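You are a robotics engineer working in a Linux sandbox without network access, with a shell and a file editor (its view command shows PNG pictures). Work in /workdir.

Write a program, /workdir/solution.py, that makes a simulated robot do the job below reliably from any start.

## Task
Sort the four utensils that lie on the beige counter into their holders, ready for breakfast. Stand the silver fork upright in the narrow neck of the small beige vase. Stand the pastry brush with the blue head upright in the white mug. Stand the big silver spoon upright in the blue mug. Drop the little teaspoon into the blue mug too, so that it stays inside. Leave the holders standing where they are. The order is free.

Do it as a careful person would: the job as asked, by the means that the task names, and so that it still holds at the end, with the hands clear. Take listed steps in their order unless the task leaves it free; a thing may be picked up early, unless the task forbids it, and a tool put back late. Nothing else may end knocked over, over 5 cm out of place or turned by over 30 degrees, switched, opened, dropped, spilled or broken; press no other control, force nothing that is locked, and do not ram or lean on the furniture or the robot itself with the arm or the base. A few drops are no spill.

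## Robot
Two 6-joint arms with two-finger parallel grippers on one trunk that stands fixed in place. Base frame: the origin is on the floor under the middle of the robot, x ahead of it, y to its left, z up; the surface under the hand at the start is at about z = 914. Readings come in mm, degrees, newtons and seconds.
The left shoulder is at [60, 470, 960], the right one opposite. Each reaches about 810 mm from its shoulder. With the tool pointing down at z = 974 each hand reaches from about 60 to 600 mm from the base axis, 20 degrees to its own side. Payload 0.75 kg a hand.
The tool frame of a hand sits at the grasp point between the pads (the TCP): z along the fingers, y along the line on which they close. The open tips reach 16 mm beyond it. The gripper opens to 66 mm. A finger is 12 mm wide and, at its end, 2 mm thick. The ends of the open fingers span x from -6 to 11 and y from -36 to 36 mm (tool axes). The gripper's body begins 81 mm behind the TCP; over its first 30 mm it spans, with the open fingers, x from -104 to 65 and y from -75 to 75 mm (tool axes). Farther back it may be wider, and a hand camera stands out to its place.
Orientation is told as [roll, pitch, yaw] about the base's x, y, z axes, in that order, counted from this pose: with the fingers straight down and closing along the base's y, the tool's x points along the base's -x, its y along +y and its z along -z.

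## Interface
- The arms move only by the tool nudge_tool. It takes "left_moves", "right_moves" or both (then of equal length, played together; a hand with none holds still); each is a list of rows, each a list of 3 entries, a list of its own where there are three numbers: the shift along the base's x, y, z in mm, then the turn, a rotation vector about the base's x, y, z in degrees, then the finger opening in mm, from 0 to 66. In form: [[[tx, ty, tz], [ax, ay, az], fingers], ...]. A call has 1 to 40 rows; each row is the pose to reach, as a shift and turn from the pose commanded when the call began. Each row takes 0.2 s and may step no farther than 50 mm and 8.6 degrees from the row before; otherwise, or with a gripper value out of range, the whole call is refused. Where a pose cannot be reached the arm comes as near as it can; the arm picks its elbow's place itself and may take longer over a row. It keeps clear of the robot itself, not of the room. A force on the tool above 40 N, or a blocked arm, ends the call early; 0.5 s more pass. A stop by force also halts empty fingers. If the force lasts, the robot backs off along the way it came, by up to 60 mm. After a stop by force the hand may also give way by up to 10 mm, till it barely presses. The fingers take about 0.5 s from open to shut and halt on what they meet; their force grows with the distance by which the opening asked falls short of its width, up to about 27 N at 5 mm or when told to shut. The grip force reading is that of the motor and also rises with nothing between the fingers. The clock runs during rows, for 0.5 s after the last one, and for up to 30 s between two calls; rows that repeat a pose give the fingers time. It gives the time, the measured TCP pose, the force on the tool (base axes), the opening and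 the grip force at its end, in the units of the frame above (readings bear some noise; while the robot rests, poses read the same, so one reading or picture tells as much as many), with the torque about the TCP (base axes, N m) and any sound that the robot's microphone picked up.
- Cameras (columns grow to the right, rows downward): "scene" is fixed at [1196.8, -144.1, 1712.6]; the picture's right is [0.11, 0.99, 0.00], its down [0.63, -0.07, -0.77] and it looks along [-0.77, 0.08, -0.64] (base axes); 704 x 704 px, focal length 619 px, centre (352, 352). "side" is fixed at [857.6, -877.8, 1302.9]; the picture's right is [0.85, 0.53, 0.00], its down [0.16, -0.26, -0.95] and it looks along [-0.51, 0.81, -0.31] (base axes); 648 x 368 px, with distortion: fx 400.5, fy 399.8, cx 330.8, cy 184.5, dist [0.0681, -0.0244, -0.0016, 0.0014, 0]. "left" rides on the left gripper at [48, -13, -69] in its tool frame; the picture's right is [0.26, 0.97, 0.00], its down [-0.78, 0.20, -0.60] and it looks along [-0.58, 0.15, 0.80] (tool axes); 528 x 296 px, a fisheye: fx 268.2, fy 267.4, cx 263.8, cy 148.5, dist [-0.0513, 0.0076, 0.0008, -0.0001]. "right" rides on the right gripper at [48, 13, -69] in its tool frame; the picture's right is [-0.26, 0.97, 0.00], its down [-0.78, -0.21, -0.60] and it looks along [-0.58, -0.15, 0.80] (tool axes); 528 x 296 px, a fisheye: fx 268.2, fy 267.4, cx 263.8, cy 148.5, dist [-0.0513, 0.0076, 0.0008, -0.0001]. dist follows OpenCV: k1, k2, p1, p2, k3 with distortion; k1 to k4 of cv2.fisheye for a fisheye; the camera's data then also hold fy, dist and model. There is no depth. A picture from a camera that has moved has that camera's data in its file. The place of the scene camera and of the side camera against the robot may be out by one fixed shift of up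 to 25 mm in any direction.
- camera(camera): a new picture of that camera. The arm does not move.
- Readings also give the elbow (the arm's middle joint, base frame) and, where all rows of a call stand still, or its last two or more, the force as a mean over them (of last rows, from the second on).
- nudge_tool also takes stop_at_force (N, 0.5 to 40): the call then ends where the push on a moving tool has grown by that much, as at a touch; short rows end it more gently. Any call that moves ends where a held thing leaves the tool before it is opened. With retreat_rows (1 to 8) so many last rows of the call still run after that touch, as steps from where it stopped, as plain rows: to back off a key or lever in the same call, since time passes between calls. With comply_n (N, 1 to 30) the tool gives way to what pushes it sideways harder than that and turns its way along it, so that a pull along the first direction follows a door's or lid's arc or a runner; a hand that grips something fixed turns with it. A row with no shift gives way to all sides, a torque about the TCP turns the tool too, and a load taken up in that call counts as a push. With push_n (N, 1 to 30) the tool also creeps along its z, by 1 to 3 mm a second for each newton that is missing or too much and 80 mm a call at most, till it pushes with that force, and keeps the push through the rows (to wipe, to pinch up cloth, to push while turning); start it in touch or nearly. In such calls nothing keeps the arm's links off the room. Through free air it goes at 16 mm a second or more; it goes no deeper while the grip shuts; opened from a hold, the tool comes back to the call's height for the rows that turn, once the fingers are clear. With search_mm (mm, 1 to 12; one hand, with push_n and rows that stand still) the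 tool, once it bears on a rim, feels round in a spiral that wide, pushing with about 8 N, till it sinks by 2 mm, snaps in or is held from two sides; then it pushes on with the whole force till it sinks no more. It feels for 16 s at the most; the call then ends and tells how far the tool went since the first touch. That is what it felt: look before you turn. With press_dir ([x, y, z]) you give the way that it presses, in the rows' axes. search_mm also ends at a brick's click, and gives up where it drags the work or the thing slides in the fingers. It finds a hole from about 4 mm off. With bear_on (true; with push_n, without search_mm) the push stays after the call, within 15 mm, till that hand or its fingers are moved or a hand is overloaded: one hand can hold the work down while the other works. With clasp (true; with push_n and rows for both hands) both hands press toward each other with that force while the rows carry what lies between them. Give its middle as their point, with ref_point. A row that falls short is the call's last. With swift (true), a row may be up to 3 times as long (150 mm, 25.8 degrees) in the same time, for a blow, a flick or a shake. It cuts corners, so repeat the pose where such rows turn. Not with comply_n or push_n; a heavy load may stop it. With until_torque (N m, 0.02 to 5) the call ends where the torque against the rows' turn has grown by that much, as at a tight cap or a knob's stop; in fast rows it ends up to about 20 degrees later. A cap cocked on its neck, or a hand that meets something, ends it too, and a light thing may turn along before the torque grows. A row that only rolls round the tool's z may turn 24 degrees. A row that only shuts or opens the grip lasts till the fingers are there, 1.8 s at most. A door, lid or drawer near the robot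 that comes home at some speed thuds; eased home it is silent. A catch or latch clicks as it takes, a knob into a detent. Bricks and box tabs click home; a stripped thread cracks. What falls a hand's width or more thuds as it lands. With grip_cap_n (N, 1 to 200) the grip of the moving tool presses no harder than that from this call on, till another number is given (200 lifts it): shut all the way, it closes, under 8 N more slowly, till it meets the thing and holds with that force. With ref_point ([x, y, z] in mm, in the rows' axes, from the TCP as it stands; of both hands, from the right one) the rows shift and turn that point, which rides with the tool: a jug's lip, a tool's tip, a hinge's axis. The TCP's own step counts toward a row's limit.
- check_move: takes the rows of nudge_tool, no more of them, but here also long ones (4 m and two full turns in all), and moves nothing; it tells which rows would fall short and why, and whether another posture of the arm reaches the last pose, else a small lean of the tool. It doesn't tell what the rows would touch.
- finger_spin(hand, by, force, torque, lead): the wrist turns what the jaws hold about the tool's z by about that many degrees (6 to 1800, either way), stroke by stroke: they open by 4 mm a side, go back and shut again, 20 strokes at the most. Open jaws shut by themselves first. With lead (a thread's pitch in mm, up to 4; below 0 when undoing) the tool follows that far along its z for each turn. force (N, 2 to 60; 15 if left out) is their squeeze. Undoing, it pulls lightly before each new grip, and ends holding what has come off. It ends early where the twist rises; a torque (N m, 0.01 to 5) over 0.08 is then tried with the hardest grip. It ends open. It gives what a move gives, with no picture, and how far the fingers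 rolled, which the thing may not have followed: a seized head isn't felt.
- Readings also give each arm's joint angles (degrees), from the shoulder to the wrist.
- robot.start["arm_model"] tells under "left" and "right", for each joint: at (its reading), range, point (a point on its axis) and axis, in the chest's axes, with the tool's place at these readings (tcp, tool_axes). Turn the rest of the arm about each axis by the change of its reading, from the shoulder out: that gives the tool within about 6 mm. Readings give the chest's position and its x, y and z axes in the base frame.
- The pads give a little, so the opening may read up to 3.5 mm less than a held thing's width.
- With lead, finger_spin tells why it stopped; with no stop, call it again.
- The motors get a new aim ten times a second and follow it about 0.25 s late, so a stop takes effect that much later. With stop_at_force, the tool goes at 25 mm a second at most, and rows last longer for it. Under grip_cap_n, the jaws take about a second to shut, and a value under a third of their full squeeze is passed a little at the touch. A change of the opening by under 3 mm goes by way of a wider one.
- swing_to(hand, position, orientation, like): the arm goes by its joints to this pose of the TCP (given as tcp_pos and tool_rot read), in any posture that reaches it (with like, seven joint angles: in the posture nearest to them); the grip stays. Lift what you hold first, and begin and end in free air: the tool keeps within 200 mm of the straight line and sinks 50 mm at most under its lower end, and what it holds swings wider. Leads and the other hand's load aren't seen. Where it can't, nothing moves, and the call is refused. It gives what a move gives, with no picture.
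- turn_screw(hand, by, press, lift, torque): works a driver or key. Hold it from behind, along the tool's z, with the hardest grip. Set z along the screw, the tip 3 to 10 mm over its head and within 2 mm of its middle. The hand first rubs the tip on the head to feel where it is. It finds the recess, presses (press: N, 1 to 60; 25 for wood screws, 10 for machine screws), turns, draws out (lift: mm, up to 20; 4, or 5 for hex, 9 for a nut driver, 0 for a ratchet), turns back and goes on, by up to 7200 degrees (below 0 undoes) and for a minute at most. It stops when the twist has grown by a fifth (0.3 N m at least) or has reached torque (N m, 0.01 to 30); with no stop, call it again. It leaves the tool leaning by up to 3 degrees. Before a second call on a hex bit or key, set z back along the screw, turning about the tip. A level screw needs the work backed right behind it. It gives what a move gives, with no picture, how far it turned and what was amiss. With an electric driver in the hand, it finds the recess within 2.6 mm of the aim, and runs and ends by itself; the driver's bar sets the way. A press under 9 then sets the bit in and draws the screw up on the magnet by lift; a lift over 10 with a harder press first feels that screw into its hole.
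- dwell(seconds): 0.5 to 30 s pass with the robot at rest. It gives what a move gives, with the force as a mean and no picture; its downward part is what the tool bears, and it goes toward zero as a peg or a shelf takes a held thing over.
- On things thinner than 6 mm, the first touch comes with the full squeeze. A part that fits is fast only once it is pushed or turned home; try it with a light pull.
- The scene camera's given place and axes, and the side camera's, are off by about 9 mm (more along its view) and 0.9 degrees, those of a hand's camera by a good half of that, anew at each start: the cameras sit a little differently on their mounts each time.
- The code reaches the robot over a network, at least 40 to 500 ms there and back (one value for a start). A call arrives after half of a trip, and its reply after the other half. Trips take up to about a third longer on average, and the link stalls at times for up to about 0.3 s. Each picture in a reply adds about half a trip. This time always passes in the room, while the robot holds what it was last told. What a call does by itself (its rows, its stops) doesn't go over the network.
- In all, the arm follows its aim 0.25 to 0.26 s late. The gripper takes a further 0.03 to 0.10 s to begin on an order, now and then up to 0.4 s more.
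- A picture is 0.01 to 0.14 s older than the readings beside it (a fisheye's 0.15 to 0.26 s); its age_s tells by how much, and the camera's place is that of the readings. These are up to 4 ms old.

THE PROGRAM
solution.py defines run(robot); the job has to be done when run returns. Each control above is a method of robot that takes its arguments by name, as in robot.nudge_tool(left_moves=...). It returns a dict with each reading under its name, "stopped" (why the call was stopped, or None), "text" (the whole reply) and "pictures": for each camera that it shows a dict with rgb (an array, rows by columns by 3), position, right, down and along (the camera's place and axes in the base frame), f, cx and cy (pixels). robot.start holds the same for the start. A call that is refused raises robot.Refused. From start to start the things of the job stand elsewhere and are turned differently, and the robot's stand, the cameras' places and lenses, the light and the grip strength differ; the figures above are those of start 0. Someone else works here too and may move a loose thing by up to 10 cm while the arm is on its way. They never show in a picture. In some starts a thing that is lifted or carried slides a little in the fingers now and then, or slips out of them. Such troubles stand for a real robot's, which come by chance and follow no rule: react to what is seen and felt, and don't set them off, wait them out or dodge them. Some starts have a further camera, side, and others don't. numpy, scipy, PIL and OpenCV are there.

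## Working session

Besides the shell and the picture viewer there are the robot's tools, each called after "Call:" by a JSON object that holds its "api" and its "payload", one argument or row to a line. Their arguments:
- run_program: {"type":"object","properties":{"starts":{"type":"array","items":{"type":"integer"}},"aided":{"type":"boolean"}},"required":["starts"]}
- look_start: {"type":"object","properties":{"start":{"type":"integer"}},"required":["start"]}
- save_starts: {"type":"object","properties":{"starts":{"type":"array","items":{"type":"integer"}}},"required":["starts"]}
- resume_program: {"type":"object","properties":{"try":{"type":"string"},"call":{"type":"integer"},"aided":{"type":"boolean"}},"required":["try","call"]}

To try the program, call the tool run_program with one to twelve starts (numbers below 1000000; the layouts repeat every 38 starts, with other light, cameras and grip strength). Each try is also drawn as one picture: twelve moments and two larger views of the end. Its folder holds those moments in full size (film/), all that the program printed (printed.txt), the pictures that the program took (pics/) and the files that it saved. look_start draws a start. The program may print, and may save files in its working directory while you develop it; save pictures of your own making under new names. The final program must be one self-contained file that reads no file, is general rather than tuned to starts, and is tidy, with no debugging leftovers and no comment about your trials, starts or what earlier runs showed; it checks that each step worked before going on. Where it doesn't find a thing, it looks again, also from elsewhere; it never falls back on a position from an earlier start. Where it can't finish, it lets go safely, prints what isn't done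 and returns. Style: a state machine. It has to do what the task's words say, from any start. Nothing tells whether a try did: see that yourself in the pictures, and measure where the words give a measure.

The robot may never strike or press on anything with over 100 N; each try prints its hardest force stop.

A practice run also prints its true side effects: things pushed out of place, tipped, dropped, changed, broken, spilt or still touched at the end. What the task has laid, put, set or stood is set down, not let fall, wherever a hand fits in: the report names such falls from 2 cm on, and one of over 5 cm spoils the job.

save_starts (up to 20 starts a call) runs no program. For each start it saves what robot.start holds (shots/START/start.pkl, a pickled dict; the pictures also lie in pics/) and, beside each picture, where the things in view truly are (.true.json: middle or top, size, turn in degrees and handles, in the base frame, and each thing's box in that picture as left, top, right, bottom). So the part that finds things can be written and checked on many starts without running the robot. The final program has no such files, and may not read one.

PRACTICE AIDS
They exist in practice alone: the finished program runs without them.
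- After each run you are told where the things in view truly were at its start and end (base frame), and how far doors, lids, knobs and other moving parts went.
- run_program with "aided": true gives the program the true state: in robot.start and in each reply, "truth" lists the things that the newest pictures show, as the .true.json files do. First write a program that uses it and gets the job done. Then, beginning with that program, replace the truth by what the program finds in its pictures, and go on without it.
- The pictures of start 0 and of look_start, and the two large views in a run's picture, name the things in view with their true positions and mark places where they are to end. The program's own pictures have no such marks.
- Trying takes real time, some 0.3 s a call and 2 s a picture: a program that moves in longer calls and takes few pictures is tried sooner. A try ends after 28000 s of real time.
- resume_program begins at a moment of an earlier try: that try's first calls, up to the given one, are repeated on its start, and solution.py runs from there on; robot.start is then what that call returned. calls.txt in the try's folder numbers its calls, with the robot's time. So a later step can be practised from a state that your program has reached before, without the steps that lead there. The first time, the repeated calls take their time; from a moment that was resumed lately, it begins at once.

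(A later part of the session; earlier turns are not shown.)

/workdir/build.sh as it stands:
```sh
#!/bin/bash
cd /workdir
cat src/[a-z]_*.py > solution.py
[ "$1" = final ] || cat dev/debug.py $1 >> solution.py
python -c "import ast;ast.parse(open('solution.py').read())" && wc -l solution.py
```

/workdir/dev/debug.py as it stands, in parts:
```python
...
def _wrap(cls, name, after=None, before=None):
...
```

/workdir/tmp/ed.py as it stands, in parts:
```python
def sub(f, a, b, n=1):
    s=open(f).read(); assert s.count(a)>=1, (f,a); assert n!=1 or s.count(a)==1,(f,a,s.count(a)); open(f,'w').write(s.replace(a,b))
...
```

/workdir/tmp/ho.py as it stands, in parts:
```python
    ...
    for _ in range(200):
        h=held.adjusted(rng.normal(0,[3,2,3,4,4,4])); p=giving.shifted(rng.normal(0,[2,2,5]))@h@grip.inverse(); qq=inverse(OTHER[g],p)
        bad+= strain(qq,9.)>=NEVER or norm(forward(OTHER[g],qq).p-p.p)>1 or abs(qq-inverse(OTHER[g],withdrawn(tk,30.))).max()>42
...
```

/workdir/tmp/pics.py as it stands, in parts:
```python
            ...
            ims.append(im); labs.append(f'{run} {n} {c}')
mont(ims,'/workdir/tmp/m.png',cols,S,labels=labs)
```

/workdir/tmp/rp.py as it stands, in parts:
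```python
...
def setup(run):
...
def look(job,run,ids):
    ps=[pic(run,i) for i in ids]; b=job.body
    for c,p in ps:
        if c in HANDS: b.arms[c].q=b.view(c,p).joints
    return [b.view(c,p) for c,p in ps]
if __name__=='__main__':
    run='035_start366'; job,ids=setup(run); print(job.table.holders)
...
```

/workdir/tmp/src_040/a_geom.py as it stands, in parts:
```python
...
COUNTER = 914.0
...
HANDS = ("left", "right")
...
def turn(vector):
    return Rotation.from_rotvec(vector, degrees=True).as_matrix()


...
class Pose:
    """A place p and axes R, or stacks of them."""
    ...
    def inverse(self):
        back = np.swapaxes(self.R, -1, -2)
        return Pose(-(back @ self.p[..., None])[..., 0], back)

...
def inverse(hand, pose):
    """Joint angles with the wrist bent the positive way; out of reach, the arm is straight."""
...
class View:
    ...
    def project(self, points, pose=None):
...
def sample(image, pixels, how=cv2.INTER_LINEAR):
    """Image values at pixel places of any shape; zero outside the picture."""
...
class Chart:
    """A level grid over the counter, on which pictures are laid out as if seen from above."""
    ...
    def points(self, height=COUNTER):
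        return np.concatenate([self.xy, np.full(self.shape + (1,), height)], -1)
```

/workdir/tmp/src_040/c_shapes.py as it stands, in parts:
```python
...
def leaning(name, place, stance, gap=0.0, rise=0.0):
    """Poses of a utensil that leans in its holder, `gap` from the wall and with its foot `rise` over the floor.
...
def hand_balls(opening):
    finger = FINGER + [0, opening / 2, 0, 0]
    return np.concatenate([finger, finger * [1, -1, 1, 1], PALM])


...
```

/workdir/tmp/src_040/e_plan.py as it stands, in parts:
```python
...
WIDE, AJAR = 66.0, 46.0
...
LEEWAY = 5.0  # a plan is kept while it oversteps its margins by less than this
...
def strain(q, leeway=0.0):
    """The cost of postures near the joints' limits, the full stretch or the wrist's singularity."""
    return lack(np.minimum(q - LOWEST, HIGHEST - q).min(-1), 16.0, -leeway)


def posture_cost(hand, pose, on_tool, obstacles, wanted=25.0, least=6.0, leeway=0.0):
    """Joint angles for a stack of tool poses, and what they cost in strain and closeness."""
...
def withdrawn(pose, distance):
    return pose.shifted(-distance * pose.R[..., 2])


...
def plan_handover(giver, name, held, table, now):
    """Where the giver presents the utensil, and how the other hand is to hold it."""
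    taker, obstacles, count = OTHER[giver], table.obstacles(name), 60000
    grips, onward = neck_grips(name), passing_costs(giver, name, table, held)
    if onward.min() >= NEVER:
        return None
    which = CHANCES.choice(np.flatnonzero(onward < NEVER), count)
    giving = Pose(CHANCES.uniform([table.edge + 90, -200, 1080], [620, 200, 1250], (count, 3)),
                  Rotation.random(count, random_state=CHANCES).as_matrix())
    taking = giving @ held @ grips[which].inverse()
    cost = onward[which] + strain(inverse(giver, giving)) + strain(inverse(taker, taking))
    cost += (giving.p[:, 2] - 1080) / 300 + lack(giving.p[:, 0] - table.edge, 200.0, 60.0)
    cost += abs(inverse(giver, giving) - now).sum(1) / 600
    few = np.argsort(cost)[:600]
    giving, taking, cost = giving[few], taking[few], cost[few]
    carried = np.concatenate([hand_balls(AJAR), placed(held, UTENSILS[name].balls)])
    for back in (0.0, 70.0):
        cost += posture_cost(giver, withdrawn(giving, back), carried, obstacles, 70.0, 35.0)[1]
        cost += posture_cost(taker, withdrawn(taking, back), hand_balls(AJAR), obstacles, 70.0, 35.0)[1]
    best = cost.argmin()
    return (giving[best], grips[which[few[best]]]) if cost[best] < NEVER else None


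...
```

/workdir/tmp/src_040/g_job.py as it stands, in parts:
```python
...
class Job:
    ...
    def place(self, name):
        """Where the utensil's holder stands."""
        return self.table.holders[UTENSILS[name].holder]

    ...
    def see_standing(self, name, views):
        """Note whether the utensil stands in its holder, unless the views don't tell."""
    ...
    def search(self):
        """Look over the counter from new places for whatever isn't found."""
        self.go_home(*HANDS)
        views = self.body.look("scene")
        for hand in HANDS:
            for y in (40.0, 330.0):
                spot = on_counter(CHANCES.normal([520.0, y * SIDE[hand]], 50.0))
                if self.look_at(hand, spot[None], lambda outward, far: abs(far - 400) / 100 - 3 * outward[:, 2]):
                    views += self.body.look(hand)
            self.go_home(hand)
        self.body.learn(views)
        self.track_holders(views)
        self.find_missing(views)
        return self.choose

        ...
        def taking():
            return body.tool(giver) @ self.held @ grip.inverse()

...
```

```bash
cd /workdir; sed -i 's/h=held.adjusted(rng.normal(0,\[3,2,3,4,4,4\])); p=giving.shifted(rng.normal(0,\[2,2,5\]))@h@grip.inverse()/p=tk.adjusted(rng.normal(0,[7,7,7,7,7,7]))/' tmp/ho.py; python tmp/ho.py 36 | tail -25 | awk '{printf "%s ", $NF} END {print $0}'; PYTHONPATH=tmp python - <<'E'
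from ed import *
sub('src/e_plan.py','''        cost += posture_cost(taker, withdrawn(taking, back), hand_balls(AJAR), obstacles, 70.0, 35.0)[1]
''','''        cost += posture_cost(taker, withdrawn(taking, back), hand_balls(AJAR), obstacles, 70.0, 35.0)[1]
    for askew in turn(14.0 * np.r_[np.eye(3), -np.eye(3)]):  # the utensil may not sit quite as thought
        cost += 0.5 * np.minimum(strain(inverse(taker, Pose(taking.p, askew @ taking.R)), LEEWAY), 2.0)
''')
E
python tmp/ho.py 36
```

```text
5% 0% 15% 0% 24% 0% 16% 2% 4% 0% 6% 0% 3% 1% 8% 6% 14% 6% 2% 5% 20% 3% 6% 6% 1158.8] [6.4, 78.7, 206.4, 1158.8]
24
011_start153 fork r [ 539.  -19. 1102.] edge 264 taker [-33.  33.  57. -74.  56. 139.] margin 27 giver 27 gap 81 bad 5%
011_start159 fork r [ 493.  -18. 1084.] edge 270 taker [ -31.   37.   65. -102.   72.  134.] margin 29 giver 16 gap 70 bad 0%
011_start78 fork r [ 506. -103. 1220.] edge 363 taker [ -47.   35.   60. -122.   34. -111.] margin 17 giver 14 gap 75 bad 7%
012_start190 spoon l [ 391. -133. 1129.] edge 261 taker [  18.    7.  114.  116.   84. -108.] margin 34 giver 18 gap 69 bad 0%
012_start194 fork r [ 456.  -32. 1186.] edge 321 taker [-34.  27.  62. -89.  47.  24.] margin 30 giver 25 gap 119 bad 1%
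012_start24 spoon l [ 406.  121. 1159.] edge 213 taker [ 68.  26.  65. -68.  45.   7.] margin 28 giver 23 gap 81 bad 0%
012_start24 teaspoon l [ 438.   -6. 1223.] edge 213 taker [ 33.  12.  71.  76.  48. -46.] margin 31 giver 15 gap 73 bad 1%
012_start27 teaspoon l [ 470.  -25. 1146.] edge 327 taker [ 24.  34.  73. 113.  78. 126.] margin 32 giver 31 gap 69 bad 1%
021_start275 fork r [ 382.   30. 1138.] edge 222 taker [-33.   7.  96. -97.  57.  88.] margin 40 giver 39 gap 140 bad 0%
036_start366 spoon l [ 434.   66. 1175.] edge 210 taker [ 66.  21.  74. -89.  51.  -1.] margin 34 giver 20 gap 62 bad 0%
036_start366 spoon l [ 368.  101. 1124.] edge 210 taker [  69.   19.   94. -114.   33.   84.] margin 16 giver 29 gap 62 bad 6%
036_start366 teaspoon l [ 430.  -69. 1215.] edge 210 taker [21. 19. 73. 99. 81. 92.] margin 37 giver 18 gap 73 bad 0%
036_start366 teaspoon l [ 390.   49. 1237.] edge 210 taker [  41.   15.   63.   66.   58. -128.] margin 37 giver 18 gap 80 bad 3%
037_start13 spoon l [ 457.  -31. 1185.] edge 270 taker [  27.   36.   63.   97.   74. -131.] margin 30 giver 18 gap 76 bad 1%
037_start24 spoon l [ 378.  121. 1117.] edge 213 taker [  72.   39.   77. -133.   77.   31.] margin 27 giver 21 gap 73 bad 0%
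037_start24 spoon l [ 419.   35. 1177.] edge 213 taker [  65.   13.   90. -119.   47.   -7.] margin 30 giver 21 gap 72 bad 0%
037_start24 teaspoon l [ 379.  -56. 1226.] edge 213 taker [ 39.  -7.  87.  50.  41. -55.] margin 24 giver 19 gap 101 bad 2%
037_start3 spoon l [ 432. -145. 1124.] edge 270 taker [34.  2. 78.  2. 65. 83.] margin 48 giver 14 gap 67 bad 0%
038_start328 spoon l [ 446.  -24. 1249.] edge 210 taker [  36.   11.   65.   34.   45. -101.] margin 28 giver 24 gap 78 bad 2%
038_start328 teaspoon l [ 455.   22. 1223.] edge 210 taker [ 33.  23.  60.  85.  53. -50.] margin 34 giver 20 gap 77 bad 1%
039_start24 spoon l [ 366.   95. 1190.] edge 213 taker [  69.   35.   81. -143.   77.   71.] margin 23 giver 31 gap 80 bad 0%
039_start24 teaspoon l [ 394.   26. 1238.] edge 213 taker [ 35.  18.  63.  83.  56. -37.] margin 37 giver 44 gap 85 bad 2%
039_start7 fork r [ 493.   57. 1127.] edge 264 taker [-24.  29.  64. -92.  74.  98.] margin 37 giver 19 gap 109 bad 2%
039_start7 fork r [ 494.   55. 1167.] edge 264 taker [-35.  18.  58. -49.  54.  82.] margin 32 giver 13 gap 126 bad 2%
[1.5, 83.3, 190.5, 1173.5]
```

```bash
cd /workdir; cat > tmp/wall.py <<'E'
exec(open('/workdir/tmp/rp.py').read().split("if __name__")[0])
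run='041_start532'; job,ids=setup(run)
ch=Chart(4.0,(-200.,-1300.),(1400.,1500.))
ims=[]
for i in ('345','346'):
    v=look(job,run,[i])[0]
    im=sample(v.rgb,v.project(ch.points()))[...,::-1].copy()
    for y in range(-1200,1500,300):
        j=int((y+1300)/4); cv2.line(im,(j,0),(j,400),(0,255,0),1); cv2.putText(im,str(y),(j+2,390),0,.4,(0,0,255),1)
    for x in range(0,1400,300):
        k=int((x+200)/4); cv2.line(im,(0,k),(700,k),(0,255,0),1); cv2.putText(im,str(x),(2,k-2),0,.4,(0,0,255),1)
    ims.append(im)
cv2.imwrite('/workdir/tmp/m.png',np.hstack(ims))
v=look(job,run,['205'])[0]
im=v.rgb[...,::-1].copy(); im=cv2.resize(im,None,fx=2.6,fy=2.6)
for y in (750,900,1050,1200):
    P=v.project(np.array([[x,y,COUNTER] for x in range(200,1000,50)],float))*2.6
    cv2.polylines(im,[P.astype(np.int32)],False,(0,0,255),1); cv2.putText(im,str(y),tuple(P[0].astype(int).tolist()),0,.4,(255,0,0),1)
top=np.hstack(ims); im=cv2.resize(im,(top.shape[1],im.shape[0]))
cv2.imwrite('/workdir/tmp/m.png',np.vstack([top,im]))
E
python tmp/wall.py; grep -ho "cutlery drawer\"[^}]*" -r shots/*/pics/*.true.json 2>/dev/null | head -2
```

```text
cutlery drawer", "centre": [486.0, 422.0, 751.0], "handles": [[256.0, 422.0, 767.0]], "moves": "slides", "axis": [-1.0, 0.0, 0.0], "now": 0.0, "shut_open": [0.0, 380.0], "box": [215, -19, 274, -1]
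cutlery drawer", "centre": [486.0, 422.0, 751.0], "handles": [[256.0, 422.0, 767.0]], "moves": "slides", "axis": [-1.0, 0.0, 0.0], "now": 0.0, "shut_open": [0.0, 380.0]
```

View /workdir/tmp/m.png

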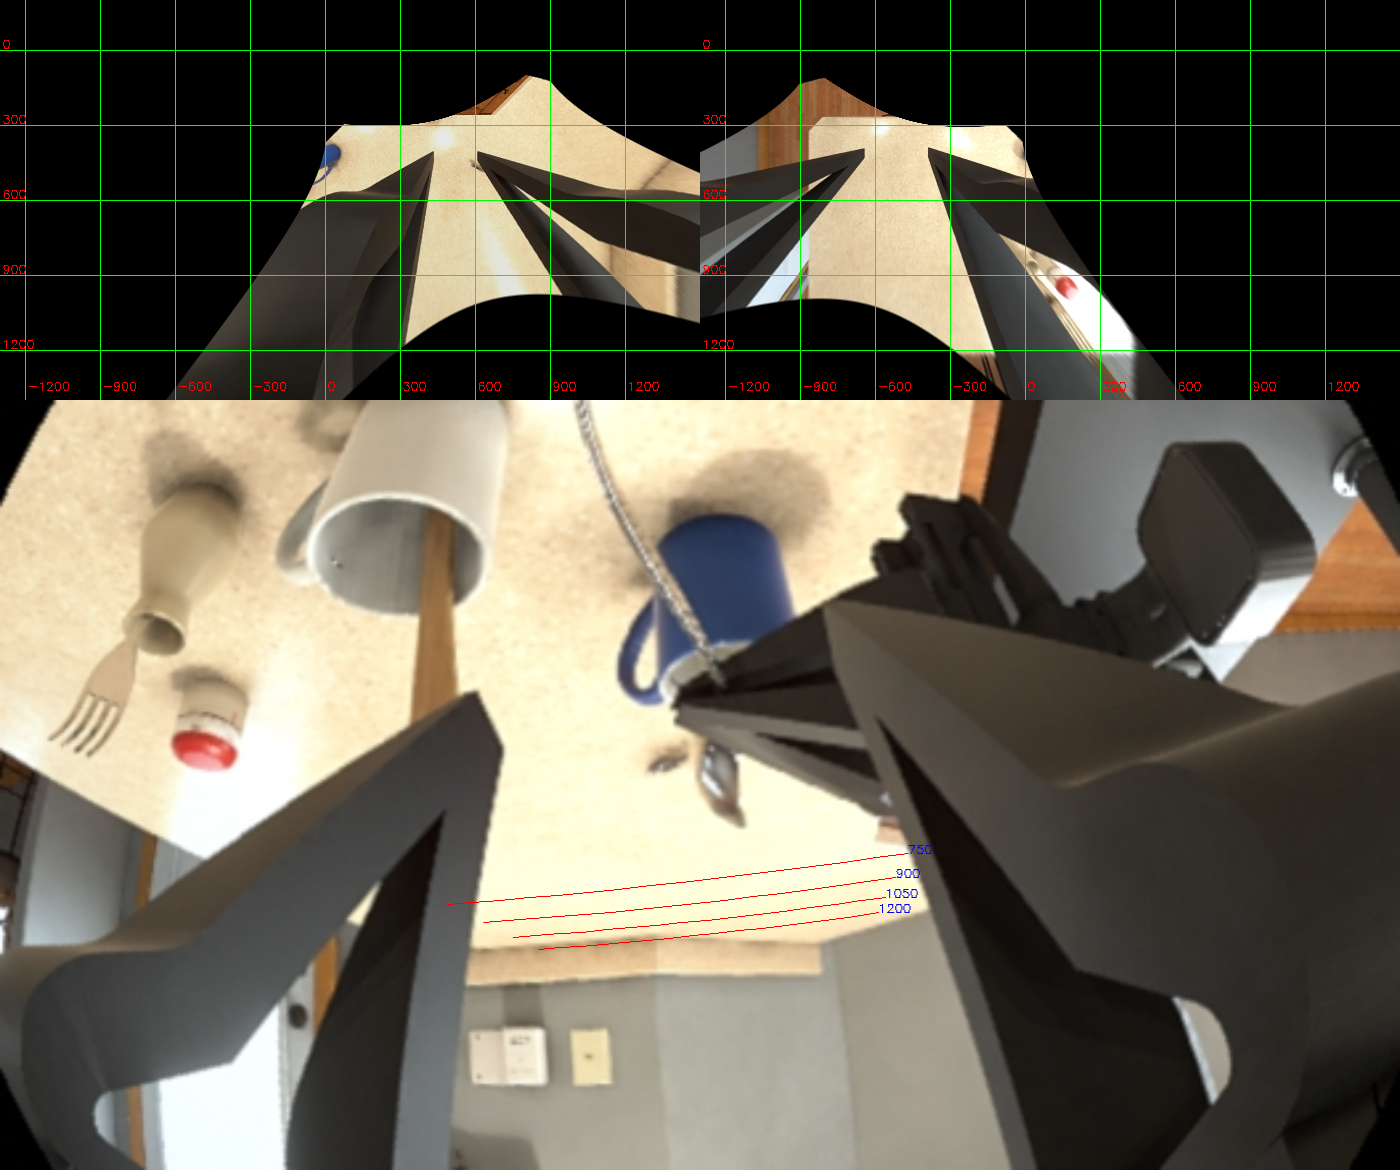

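```bash
cd /workdir; PYTHONPATH=tmp python - <<'E'
from ed import *
sub('src/g_job.py','''        """Look over the counter from new places for whatever isn't found."""''','''        """Look over the counter from new places for whatever isn't found, and farther out if that has failed."""''')
sub('src/g_job.py','''            for y in (40.0, 330.0):''','''            for y in (40.0, 330.0, 600.0)[:1 + max(self.searches.values())]:''')
E
awk 'length>120' src/*.py; ./build.sh; sed -n 222,242p runs/041_start532/calls.txt
```

```text
2172 solution.py
222 485.9 s nudge_tool
223 487.3 s nudge_tool
224 489.0 s nudge_tool
225 490.4 s nudge_tool
226 495.7 s nudge_tool
227 495.8 s camera
228 501.6 s nudge_tool
229 504.1 s nudge_tool
230 504.2 s camera
231 509.8 s nudge_tool
232 515.1 s nudge_tool
233 516.9 s nudge_tool
234 517.1 s camera
235 522.8 s nudge_tool
236 528.7 s nudge_tool
237 531.2 s nudge_tool
238 531.3 s camera
239 537.1 s nudge_tool
240 543.4 s nudge_tool
241 543.5 s camera
242 548.2 s nudge_tool
```

```bash
cd /workdir; cat > dev/v_resume.py <<'E'


def variant(robot):
    """Lets the program begin in the middle of an earlier try."""
    robot.start.setdefault('pictures', {})
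    for c in ('scene', 'left', 'right'):
        robot.start['pictures'][c] = robot.camera(camera=c)['pictures'][c]
    def known(r, job):
        views = job.body.look('scene', *HANDS)
        for n in ('fork', 'brush'):
            job.table.standing[n] = leaning(n, job.place(n), job.stances[n])
            job.see_standing(n, views)
        job.table.lying.pop('spoon', None); job.tumbled.add('spoon')
    _wrap(Job, 'survey', known)
E
./build.sh dev/v_resume.py
```

```text
2186 solution.py
```

Call:
{"api": "resume_program", "payload": {
  "try": "041_start532",
  "call": 226,
  "aided": true
}}

```text
start 532: the program ran to its end; ended at 935 s after 190 calls; force stops 1, the hardest at 40 N; side effects: none; picture: runs/043_start532/film.png
truly, at the start (base frame, mm): spoon middle [590.0, 141.0, 923.0], turned 173.0 degrees; mug middle [430.0, 31.0, 961.0], turned 27.0 degrees; fork middle [513.0, -432.0, 925.0], turned 77.0 degrees; small vase middle [688.0, -122.0, 959.0], turned -78.0 degrees; pastry brush middle [571.0, -205.0, 920.0], turned -179.0 degrees; mug middle [552.0, -118.0, 961.0], turned 3.0 degrees; teaspoon middle [459.0, 263.0, 921.0], turned 40.0 degrees
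truly, at the end (base frame, mm): spoon middle [439.0, 7.0, 1014.0], turned 148.0 degrees; mug middle [430.0, 31.0, 961.0], turned 27.0 degrees; fork middle [678.0, -137.0, 1009.0], turned -123.0 degrees; small vase middle [688.0, -122.0, 959.0], turned -78.0 degrees; pastry brush middle [530.0, -84.0, 1023.0], turned 99.0 degrees; mug middle [553.0, -116.0, 961.0], turned 1.0 degrees; teaspoon middle [391.0, 37.0, 988.0], turned -33.0 degrees; cutlery drawer middle [486.0, 422.0, 751.0], slid to 0.0 (shut 0.0, open 380.0)
truly, parts that move: dial turns from 0 (shut) to 355 (open) degrees: 0 at the start, 0 to 0 on the way, 0 at the end; utensil drawer slides from 0 (shut) to 380 (open) mm: 0 at the start, 0 to 0 on the way, 0 at the end; cutlery drawer slides from 0 (shut) to 380 (open) mm: 0 at the start, 0 to 0 on the way, 0 at the end; towel drawer slides from 0 (shut) to 380 (open) mm: 0 at the start, 0 to 0 on the way, 0 at the end
END real=1629 cpu=62 mem=374
```

```bash
cd /workdir; grep -E "^\[|found spoon|standing spoon" runs/043_start532/debug.txt | cut -c1-200 | head -50; ./build.sh final; awk 'length>120' solution.py; cp solution.py tmp/final_044.py; rm -rf tmp/src_044; cp -r src tmp/src_044; diff tmp/final_040.py solution.py
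```

```text
[0] t=496 real=611 cpu=1 SURVEY None None None
   [22] found spoon q=0.11 seen=3.9 at [506.5 349.   77. ] up 1 | vs truth dc [   9.5 -304.    -0.4] z [915.5 931.8]/[911.0, 936.0] tilt 177 yaw 59.0 (0,77)
[25] t=551 real=764 cpu=17 CHOOSE None None None
[25] t=551 real=764 cpu=17 SEARCH None None None
   [36] found spoon q=0.13 seen=2.0 at [505.2 353.2  76.5] up -1 | vs truth dc [   7.9 -301.1   -3.7] z [915.3 928.2]/[911.0, 936.0] tilt 177 yaw 59.0 (-8,76)
[36] t=596 real=835 cpu=21 CHOOSE None None None
[36] t=596 real=835 cpu=21 SEARCH None None None
   [57] found spoon q=0.70 seen=0.9 at [ 490.7  654.8 -121. ] up 1 | vs truth dc [-6.3  1.7 -0.4] z [915.5 931.8]/[911.0, 936.0] tilt 177 yaw 59.0 (0,-121)
[57] t=667 real=971 cpu=27 CHOOSE None None None
[57] t=667 real=978 cpu=34 APPROACH spoon left [130.   0.   0.   0.]
   [60] found spoon q=0.33 seen=0.8 at [494.1 659.7  64.8] up -1 | vs truth dc [-3.4  5.5 -3.7] z [915.3 928.2]/[911.0, 936.0] tilt 177 yaw 59.0 (-8,65)
[60] t=684 real=1011 cpu=36 GRASP spoon left [130.   0.   0.   0.]
[70] t=702 real=1056 cpu=36 ROUTE spoon left [ 0. 14.  0.  0.]
[70] t=702 real=1056 cpu=36 CARRY spoon left [90. 14.  0.  0.]
[72] t=709 real=1078 cpu=37 WATCH spoon left [90. 14.  0.  0.]
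[73] t=714 real=1092 cpu=37 AIM spoon left [90. 14.  0.  0.]
[75] t=714 real=1097 cpu=37 WATCH spoon left [90. 14.  0.  0.]
[77] t=724 real=1123 cpu=37 AIM spoon left [90. 14.  0.  0.]
[80] t=727 real=1135 cpu=38 LOWER spoon left [90. 14.  0.  0.]
[84] t=732 real=1152 cpu=39 AIM spoon left [90. 14.  0.  0.]
[86] t=732 real=1156 cpu=39 ROUTE spoon left [90. 14.  0.  0.]
[86] t=732 real=1156 cpu=39 SET_DOWN spoon left [90. 14.  0.  0.]
[97] t=764 real=1235 cpu=40 CHOOSE spoon left [90. 14.  0.  0.]
[97] t=764 real=1242 cpu=47 APPROACH spoon left [130.   0.   0.   0.]
   [100] found spoon q=0.39 seen=0.9 at [522.  446.9  13.2] up 1 | vs truth dc [-13.    8.   -0.4] z [915.5 931.8]/[911.0, 936.0] tilt 177 yaw -163.0 (0,13)
[100] t=773 real=1260 cpu=48 GRASP spoon left [130.   0.   0.   0.]
[110] t=791 real=1299 cpu=49 ROUTE spoon left [90. 14.  0.  0.]
[110] t=791 real=1299 cpu=49 CARRY spoon left [190.  14.   0.   0.]
[112] t=798 real=1318 cpu=49 WATCH spoon left [190.  14.   0.   0.]
[113] t=802 real=1330 cpu=49 AIM spoon left [190.  14.   0.   0.]
[115] t=802 real=1336 cpu=50 ROUTE spoon left [190.  14.   0.   0.]
[115] t=802 real=1336 cpu=50 CARRY spoon left [330.  14.   0.   0.]
[118] t=813 real=1362 cpu=51 WATCH spoon left [330.  14.   0.   0.]
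[119] t=818 real=1373 cpu=51 AIM spoon left [330.  14.   0.   0.]
[123] t=823 real=1386 cpu=52 LOWER spoon left [330.  14.   0.   0.]
[135] t=840 real=1430 cpu=54 RELEASE spoon left [330.  14.   0.   0.]
[139] t=847 real=1441 cpu=54 VERIFY spoon left [330.  14.   0.   0.]
   [142] standing spoon [330.  14.   0.] q=0.61 seen=1.3 lean 11 az -30 | vs truth dc [-2.1  4.9 -1.3] z [ 920.  1106.2]/[920.0, 1108.0] tilt 104 yaw 148.0 (75,-30)
[142] t=847 real=1447 cpu=55 CHOOSE spoon left [330.3  15.2   1.2]
[142] t=847 real=1448 cpu=56 APPROACH teaspoon left [103.  30.   0. 180.]
[146] t=859 real=1472 cpu=57 GRASP teaspoon left [103.  30.   0. 180.]
[155] t=875 real=1503 cpu=57 ROUTE teaspoon left [ 0. 15.  0.  0.]
[155] t=875 real=1503 cpu=57 CARRY teaspoon left [150.  15.   0.   0.]
[158] t=885 real=1527 cpu=58 WATCH teaspoon left [150.  15.   0.   0.]
[159] t=892 real=1538 cpu=58 AIM teaspoon left [150.  15.   0.   0.]
[162] t=895 real=1550 cpu=58 LOWER teaspoon left [150.  15.   0.   0.]
[174] t=910 real=1586 cpu=60 RELEASE teaspoon left [150.  15.   0.   0.]
[178] t=916 real=1596 cpu=60 VERIFY teaspoon left [150.  15.   0.   0.]
[181] t=916 real=1601 cpu=60 CHOOSE teaspoon left [147.8  17.1   1.2]
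[181] t=916 real=1601 cpu=60 REVIEW None left None
2076 solution.py
1183a1184,1185
>     for askew in turn(14.0 * np.r_[np.eye(3), -np.eye(3)]):  # the utensil may not sit quite as thought
>         cost += 0.5 * np.minimum(strain(inverse(taker, Pose(taking.p, askew @ taking.R)), LEEWAY), 2.0)
1762c1764
<         """Look over the counter from new places for whatever isn't found."""
---
>         """Look over the counter from new places for whatever isn't found, and farther out if that has failed."""
1766c1768
<             for y in (40.0, 330.0):
---
>             for y in (40.0, 330.0, 600.0)[:1 + max(self.searches.values())]:
```

```bash
cd /workdir; sed -n '/APPROACH spoon/,/SET_DOWN/p' runs/043_start532/debug.txt | grep -E "lying|held|found|grip|STOP|^\[" | cut -c1-220 | head -70; cat src/c_shapes.py | sed -n 50,145p
```

```text
[57] t=667 real=978 cpu=34 APPROACH spoon left [130.   0.   0.   0.]
   [60] lying q=0.57 | vs truth dc [-12.3  -9.7  -0.4] z [915.5 931.8]/[911.0, 936.0] tilt 177 yaw 59.0 (0,-119)
   [60] found spoon q=0.33 seen=0.8 at [494.1 659.7  64.8] up -1 | vs truth dc [-3.4  5.5 -3.7] z [915.3 928.2]/[911.0, 936.0] tilt 177 yaw 59.0 (-8,65)
[60] t=684 real=1011 cpu=36 GRASP spoon left [130.   0.   0.   0.]
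   [63] lying q=0.55 | vs truth dc [-14.9 -15.1  -0.4] z [915.5 931.8]/[911.0, 936.0] tilt 177 yaw 59.0 (0,-118)
   [68] grip l 0 -> 7.2/33.4 F [-6.4, -1.2, 10.6] z 930.3
[70] t=702 real=1056 cpu=36 ROUTE spoon left [ 0. 14.  0.  0.]
[70] t=702 real=1056 cpu=36 CARRY spoon left [90. 14.  0.  0.]
[72] t=709 real=1078 cpu=37 WATCH spoon left [90. 14.  0.  0.]
[73] t=714 real=1092 cpu=37 AIM spoon left [90. 14.  0.  0.]
   [75] held q=0.24 seen=1.3 foot moved [-0.5  2.9  0.1] tcp-in-utensil [127.5   2.6  14.5] w=7.2 | vs truth dc [-2.1  8.9 21.7] z [1072.8 1259.3]/[1050.0, 1238.0] tilt 75 yaw -92.0 (76,93)
[75] t=714 real=1097 cpu=37 WATCH spoon left [90. 14.  0.  0.]
[77] t=724 real=1123 cpu=37 AIM spoon left [90. 14.  0.  0.]
   [79] held q=0.38 seen=1.4 foot moved [5.5 3.5 1.9] tcp-in-utensil [132.7  -3.1  21.9] w=7.2 | vs truth dc [ 2.9  3.2 17.2] z [1065.7 1253.2]/[1048.0, 1236.0] tilt 75 yaw -93.0 (78,80)
[80] t=727 real=1135 cpu=38 LOWER spoon left [90. 14.  0.  0.]
   [83] held q=0.31 seen=1.4 foot moved [-14.    6.  -24.6] tcp-in-utensil [116.9  -4.2  26.2] w=7.2 | vs truth dc [ 5.9  7.2 29.4] z [1027.8 1216.8]/[998.0, 1187.0] tilt 74 yaw -88.0 (87,178)
[84] t=732 real=1152 cpu=39 AIM spoon left [90. 14.  0.  0.]
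   [86] held q=0.32 seen=1.4 foot moved [-1.3  1.7  0.1] tcp-in-utensil [115.7  -1.8  26.5] w=7.2 | vs truth dc [ 5.3  7.3 30.7] z [1041.2 1230.2]/[1011.0, 1199.0] tilt 74 yaw -88.0 (87,-179)
[86] t=732 real=1156 cpu=39 ROUTE spoon left [90. 14.  0.  0.]
[86] t=732 real=1156 cpu=39 SET_DOWN spoon left [90. 14.  0.  0.]
[97] t=764 real=1242 cpu=47 APPROACH spoon left [130.   0.   0.   0.]
   [100] lying q=0.36 | vs truth dc [21.2 13.2 -0.4] z [915.5 931.8]/[911.0, 936.0] tilt 177 yaw -163.0 (0,17)
   [100] found spoon q=0.39 seen=0.9 at [522.  446.9  13.2] up 1 | vs truth dc [-13.    8.   -0.4] z [915.5 931.8]/[911.0, 936.0] tilt 177 yaw -163.0 (0,13)
[100] t=773 real=1260 cpu=48 GRASP spoon left [130.   0.   0.   0.]
   [103] lying q=0.48 | vs truth dc [10.9  8.9 -0.4] z [915.5 931.8]/[911.0, 936.0] tilt 177 yaw -163.0 (0,20)
   [108] grip l 0 -> 7.6/33.4 F [-10.0, 1.3, 6.4] z 930.1
[110] t=791 real=1299 cpu=49 ROUTE spoon left [90. 14.  0.  0.]
[110] t=791 real=1299 cpu=49 CARRY spoon left [190.  14.   0.   0.]
[112] t=798 real=1318 cpu=49 WATCH spoon left [190.  14.   0.   0.]
[113] t=802 real=1330 cpu=49 AIM spoon left [190.  14.   0.   0.]
   [115] held q=0.27 seen=2.0 foot moved [17.1 -4.1  3.6] tcp-in-utensil [147.5   3.3  17.8] w=7.6 | vs truth dc [ 2.5  0.9 -1.4] z [1059.6 1246.3]/[1059.0, 1248.0] tilt 75 yaw 14.0 (76,-172)
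   [115] held q=0.52 seen=1.9 foot moved [16.3 -4.1 -9.6] tcp-in-utensil [146.5   0.7   5.6] w=7.6 | vs truth dc [-3.3  1.8 -1.9] z [1061.  1242.5]/[1059.0, 1248.0] tilt 75 yaw 14.0 (77,-178)
[115] t=802 real=1336 cpu=50 ROUTE spoon left [190.  14.   0.   0.]
[115] t=802 real=1336 cpu=50 CARRY spoon left [330.  14.   0.   0.]
[118] t=813 real=1362 cpu=51 WATCH spoon left [330.  14.   0.   0.]
[119] t=818 real=1373 cpu=51 AIM spoon left [330.  14.   0.   0.]
   [121] held q=0.69 seen=1.8 foot moved [0.9 4.9 5.1] tcp-in-utensil [147.1   1.5   6.7] w=7.6 | vs truth dc [-2.2  5.7 -1.1] z [1075.2 1263.1]/[1075.0, 1265.0] tilt 101 yaw 136.0 (79,-39)
   [121] held q=0.29 seen=1.8 foot moved [-3.7  6.3 46.8] tcp-in-utensil [150.8  -2.3   3.5] w=7.6 | vs truth dc [ 4.   5.  -5.4] z [1070.  1259.3]/[1075.0, 1265.0] tilt 101 yaw 136.0 (85,-177)
[123] t=823 real=1386 cpu=52 LOWER spoon left [330.  14.   0.   0.]
   [126] held q=0.61 seen=1.7 foot moved [-0.5  0.3  0.4] tcp-in-utensil [146.6   2.7   7. ] w=7.6 | vs truth dc [-1.1  6.5 -0.3] z [1018.6 1205.6]/[1017.0, 1206.0] tilt 103 yaw 144.0 (77,-29)
   [126] held q=0.37 seen=1.7 foot moved [-5.3 -1.8 50.2] tcp-in-utensil [152.6   2.8   4.4] w=7.6 | vs truth dc [ 4.6 -1.7 -7.3] z [1010.2 1199.6]/[1017.0, 1206.0] tilt 103 yaw 144.0 (85,161)
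   [132] held q=0.52 seen=1.1 foot moved [ 0.1 -1.1 -0.4] tcp-in-utensil [146.8   0.9   5.9] w=7.6 | vs truth dc [-1.6  4.6 -0.3] z [ 950.8 1137.4]/[950.0, 1138.0] tilt 104 yaw 144.0 (76,-31)
   [132] held q=0.48 seen=0.9 foot moved [-11.9  -4.6  49. ] tcp-in-utensil [145.8  -1.2   4.5] w=7.6 | vs truth dc [ 5.5 -0.4 -0.2] z [ 949.2 1138.6]/[950.0, 1138.0] tilt 104 yaw 144.0 (84,140)
[135] t=840 real=1430 cpu=54 RELEASE spoon left [330.  14.   0.   0.]
   [137] grip l 14 -> 13.1/0.0 F [0.0, 2.0, -1.9] z 1066.3
   [138] grip l 46 -> 46.4/0.1 F [-0.7, 1.9, -1.0] z 1066.2
[139] t=847 real=1441 cpu=54 VERIFY spoon left [330.  14.   0.   0.]
[142] t=847 real=1447 cpu=55 CHOOSE spoon left [330.3  15.2   1.2]
[142] t=847 real=1448 cpu=56 APPROACH teaspoon left [103.  30.   0. 180.]
   [146] lying q=0.68 | vs truth dc [-3.6  2.4  0.1] z [915.1 927.1]/[914.0, 928.0] tilt 0 yaw 40.0 (0,-139)
   [146] found teaspoon q=0.66 seen=2.1 at [ 454.4  266.  -140.7] up 1 | vs truth dc [-4.6  3.   0.1] z [915.1 927.1]/[914.0, 928.0] tilt 0 yaw 40.0 (0,-141)
[146] t=859 real=1472 cpu=57 GRASP teaspoon left [103.  30.   0. 180.]
   [149] lying q=0.70 | vs truth dc [-4.8  2.   0.1] z [915.1 927.1]/[914.0, 928.0] tilt 0 yaw 40.0 (0,-140)
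   [153] grip l 0 -> 7.4/33.0 F [-9.6, 9.7, 4.5] z 932.6
[155] t=875 real=1503 cpu=57 ROUTE teaspoon left [ 0. 15.  0.  0.]
[155] t=875 real=1503 cpu=57 CARRY teaspoon left [150.  15.   0.   0.]
[158] t=885 real=1527 cpu=58 WATCH teaspoon left [150.  15.   0.   0.]
[159] t=892 real=1538 cpu=58 AIM teaspoon left [150.  15.   0.   0.]
   [161] held q=0.69 seen=2.0 foot moved [-3.7  1.5  2.2] tcp-in-utensil [116.5   4.8  18.7] w=7.4 | vs truth dc [-1.9  0.9 -0.6] z [1072.8 1208.8]/[1073.0, 1210.0] tilt 108 yaw -29.0 (72,156)
[162] t=895 real=1550 cpu=58 LOWER teaspoon left [150.  15.   0.   0.]
   [165] held q=0.53 seen=1.8 foot moved [ 1.3 -2.8 -2.9] tcp-in-utensil [113.5   5.5  19.2] w=7.4 | vs truth dc [-2.2  1.   1.8] z [1016.8 1153.6]/[1015.0, 1152.0] tilt 108 yaw -35.0 (73,156)
   [171] held q=0.48 seen=1.2 foot moved [-0.3  0.9  0.1] tcp-in-utensil [114.    4.1  18.8] w=7.4 | vs truth dc [-3.1  1.9  1.2] z [ 949.5 1085.6]/[947.0, 1085.0] tilt 109 yaw -41.0 (72,146)
[174] t=910 real=1586 cpu=60 RELEASE teaspoon left [150.  15.   0.   0.]
   [176] grip l 13 -> 13.6/0.0 F [2.7, -1.0, -0.6] z 1031.4
   [177] grip l 46 -> 46.3/0.1 F [1.1, -0.6, -1.6] z 1031.5
[178] t=916 real=1596 cpu=60 VERIFY teaspoon left [150.  15.   0.   0.]
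[181] t=916 real=1601 cpu=60 CHOOSE teaspoon left [147.8  17.1   1.2]
[181] t=916 real=1601 cpu=60 REVIEW None left None
[187] t=934 real=1629 cpu=62 CHOOSE None left None
[187] t=934 real=1629 cpu=62 REPORT None left None
        s, width, height, belly = self.sections.T
        self.length, edge = s[-1], np.c_[s, width, height]
        self.edge = pieces(np.concatenate([edge, edge[::-1] * [1, -1, 1], edge[:1]]), 6.0)
        self.belly = np.interp(self.edge[..., 0], s, belly)
        self.skin = np.concatenate([self.edge[0], self.spine(s) - belly[:, None] * UP])
        stations = np.linspace(5, self.length - 8, 14)
        self.balls = np.c_[self.spine(stations), np.clip(self.half_width(stations), 5, 16)]

    def spine(self, s):
        s = np.asarray(s, float)
        return np.stack([s, np.zeros_like(s), np.interp(s, self.sections[:, 0], self.sections[:, 2])], -1)

    def half_width(self, s):
        return np.interp(s, self.sections[:, 0], self.sections[:, 1])

    def outline(self, view, pose):
        """Pieces of the silhouette, in the utensil's own axes."""
        _, aside, up = (view.pose.p - pose.point(self.spine(self.length / 2))) @ pose.R
        s, y, z = np.moveaxis(self.edge, -1, 0)
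        lift = -np.sign(y.sum(0) * aside * up)
        wide, deep = abs(y * up) + 1e-6, self.belly * abs(aside) * (lift < 0)
        both = np.hypot(wide, deep)
        return np.stack([s, y * wide / both, z + lift * self.thickness / 2 - self.belly * deep / both], -1)


FORK = np.array([(0, 3, 1.5, 0), (5, 5.3, 1.5, 0), (25, 5.3, 1.8, 0), (60, 4, 6, 0), (95, 2.4, 11.5, 0),
                 (112, 2.7, 12.5, 0), (123, 5.5, 11, 0), (134, 10.5, 7.5, 0), (147, 12.5, 3, 0), (161, 12.5, 3, 0),
                 (178, 12, 10, 0), (195, 11, 21, 0)])
BRUSH = np.array([(0, 3, 4, 0), (3, 7, 4, 0), (9, 8.2, 4, 0), (60, 7.3, 4.5, 0), (90, 7.7, 4.5, 0), (120, 9.5, 4.5, 0),
                  (147, 13, 5, 0), (147.1, 17, 5.5, 0), (206, 17.5, 5.5, 0)])
SPOON = np.array([(0, 3.3, 14.5, 0), (6, 11, 14.5, 5), (17, 16.5, 14, 10), (32, 19.3, 13.5, 12), (46, 17, 13.5, 10),
                  (55, 12, 14.5, 6), (61, 4.7, 15.5, 1), (68, 2.5, 18, 0), (89, 2.4, 15.5, 0), (129, 4.2, 7, 0),
                  (164, 5, 1.8, 0), (184, 5.5, 1.5, 0), (189, 2.5, 1.5, 0)])
UTENSILS = {
    "fork": Utensil(FORK, 2.5, 106.0, (0, 180, 100, -100), "vase", [(7, 0, 0), (7, 180, 0.5), (7, 90, 2), (7, 270, 2)]),
    "brush": Utensil(BRUSH, 8.0, 124.0, (0, 90), "white mug", [(7, 0, 0), (7, 180, 0), (7, 90, 0.5), (7, 270, 0.5)]),
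    "spoon": Utensil(SPOON, 2.5, 130.0, (0, 180), "blue mug", [(14, 0, 0), (9, 180, 10)]),
    "teaspoon": Utensil(0.74 * SPOON, 2.0, 103.0, (0, 180), "blue mug",
                        [(15, 0, 0), (13, 90, 1), (13, 180, 1), (13, 270, 1)]),
}
MUG = Holder(95.0, (34.5, 38.0), [(0, 34), (5, 37.5), (95, 38)], [(39, 95)], 6.0, 89.0, 34.0)
HANDLE = np.array([(46, 0, 80, 9), (62, 0, 75, 9), (70, 0, 58, 9), (66, 0, 40, 9), (50, 0, 24, 9)], float)
HOLDERS = {
    "timer": Holder(50.0, (30.0,), [(0, 27), (5, 30), (50, 30)], [(32, 63)]),
    "blue mug": MUG,
    "white mug": MUG,
    "vase": Holder(91.0, (17.0, 19.0), [(0, 20), (8, 26.5), (17, 30), (27, 31.3), (42, 28), (58, 22), (70, 16)],
                   [(31, 55), (20, 91)], 4.5, 72.0, 12.5),
}


def leaning(name, place, stance, gap=0.0, rise=0.0):
    """Poses of a utensil that leans in its holder, `gap` from the wall and with its foot `rise` over the floor.

    A stance is (azimuth of the lean, lean, roll); at a roll of 0 the utensil's face is toward the wall.
    """
    shape = UTENSILS[name]
    holder, (azimuth, lean, roll) = HOLDERS[shape.holder], stance[:3]
    foot = shape.spine(0.0)
    R = about(1, lean) @ about(2, roll) @ frame(shape.spine(holder.depth) - foot, UP).T
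    out, aside, up = np.moveaxis((shape.skin - foot) @ np.swapaxes(R, -1, -2), -1, 0)
    wall = np.sqrt(np.maximum(holder.bore ** 2 - aside ** 2, 0)) + 2 * np.maximum(up - max(holder.depth - rise, 30), 0)
    shift = (wall - out).min(-1) - shape.thickness / 2 - gap
    R = about(2, azimuth) @ R
    return Pose(place + (holder.floor + rise) * UP + shift[..., None] * heading(azimuth) - R @ foot, R)


# The robot as balls (x, y, z, radius) in the tool's axes; a finger's y counts from its pad.
FINGER = np.array([(0, 1, 12, 4)] + [(side * x, y, z, radius) for side in (-1, 1) for x, y, z, radius in
                                     [(4, 3, 2, 5), (8, 6, -12, 7), (12, 9, -30, 10), (17, 12, -55, 14)]], float)
PALM = np.array([(x, y, -93, 16) for x in (-9, 9) for y in range(-62, 63, 31)]
                + [(55, 0, -85, 21), (36, 0, -97, 14), (-100, 0, -118, 28), (-78, 0, -130, 28), (-45, 0, -125, 24),
                   (0, 0, -128, 38), (0, 0, -165, 42), (0, 0, -200, 42)], float)
LINK_STEPS = np.linspace(0.0, 0.85, 6)[:, None]


def hand_balls(opening):
    finger = FINGER + [0, opening / 2, 0, 0]
    return np.concatenate([finger, finger * [1, -1, 1, 1], PALM])


def placed(pose, balls):
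    centres = pose.apply(balls[:, :3])
    return np.concatenate([centres, np.broadcast_to(balls[:, 3:], centres.shape[:-1] + (1,))], -1)


def arm_balls(hand, q):
    elbow, wrist, _ = arm_joints(hand, q)
    elbow, wrist = elbow[..., None, :], wrist[..., None, :]
    centres = np.concatenate([elbow + LINK_STEPS * (wrist - elbow),
                              elbow + LINK_STEPS[1:] * (SHOULDER[hand] - elbow)], -2)
    return np.concatenate([centres, np.full(centres.shape[:-1] + (1,), 38.0)], -1)


def robot_balls(hand, q, balls_on_tool):
    return np.concatenate([placed(forward(hand, q), balls_on_tool), arm_balls(hand, q)], -2)
```

```bash
cd /workdir && cmp solution.py tmp/final_044.py && echo same && wc solution.py && python -c "import ast;ast.parse(open('solution.py').read())" && ls
```

```text
same
  2076  11808 100949 solution.py
build.sh
dev
pics
runs
shots
solution.py
src
start0
tmp
```

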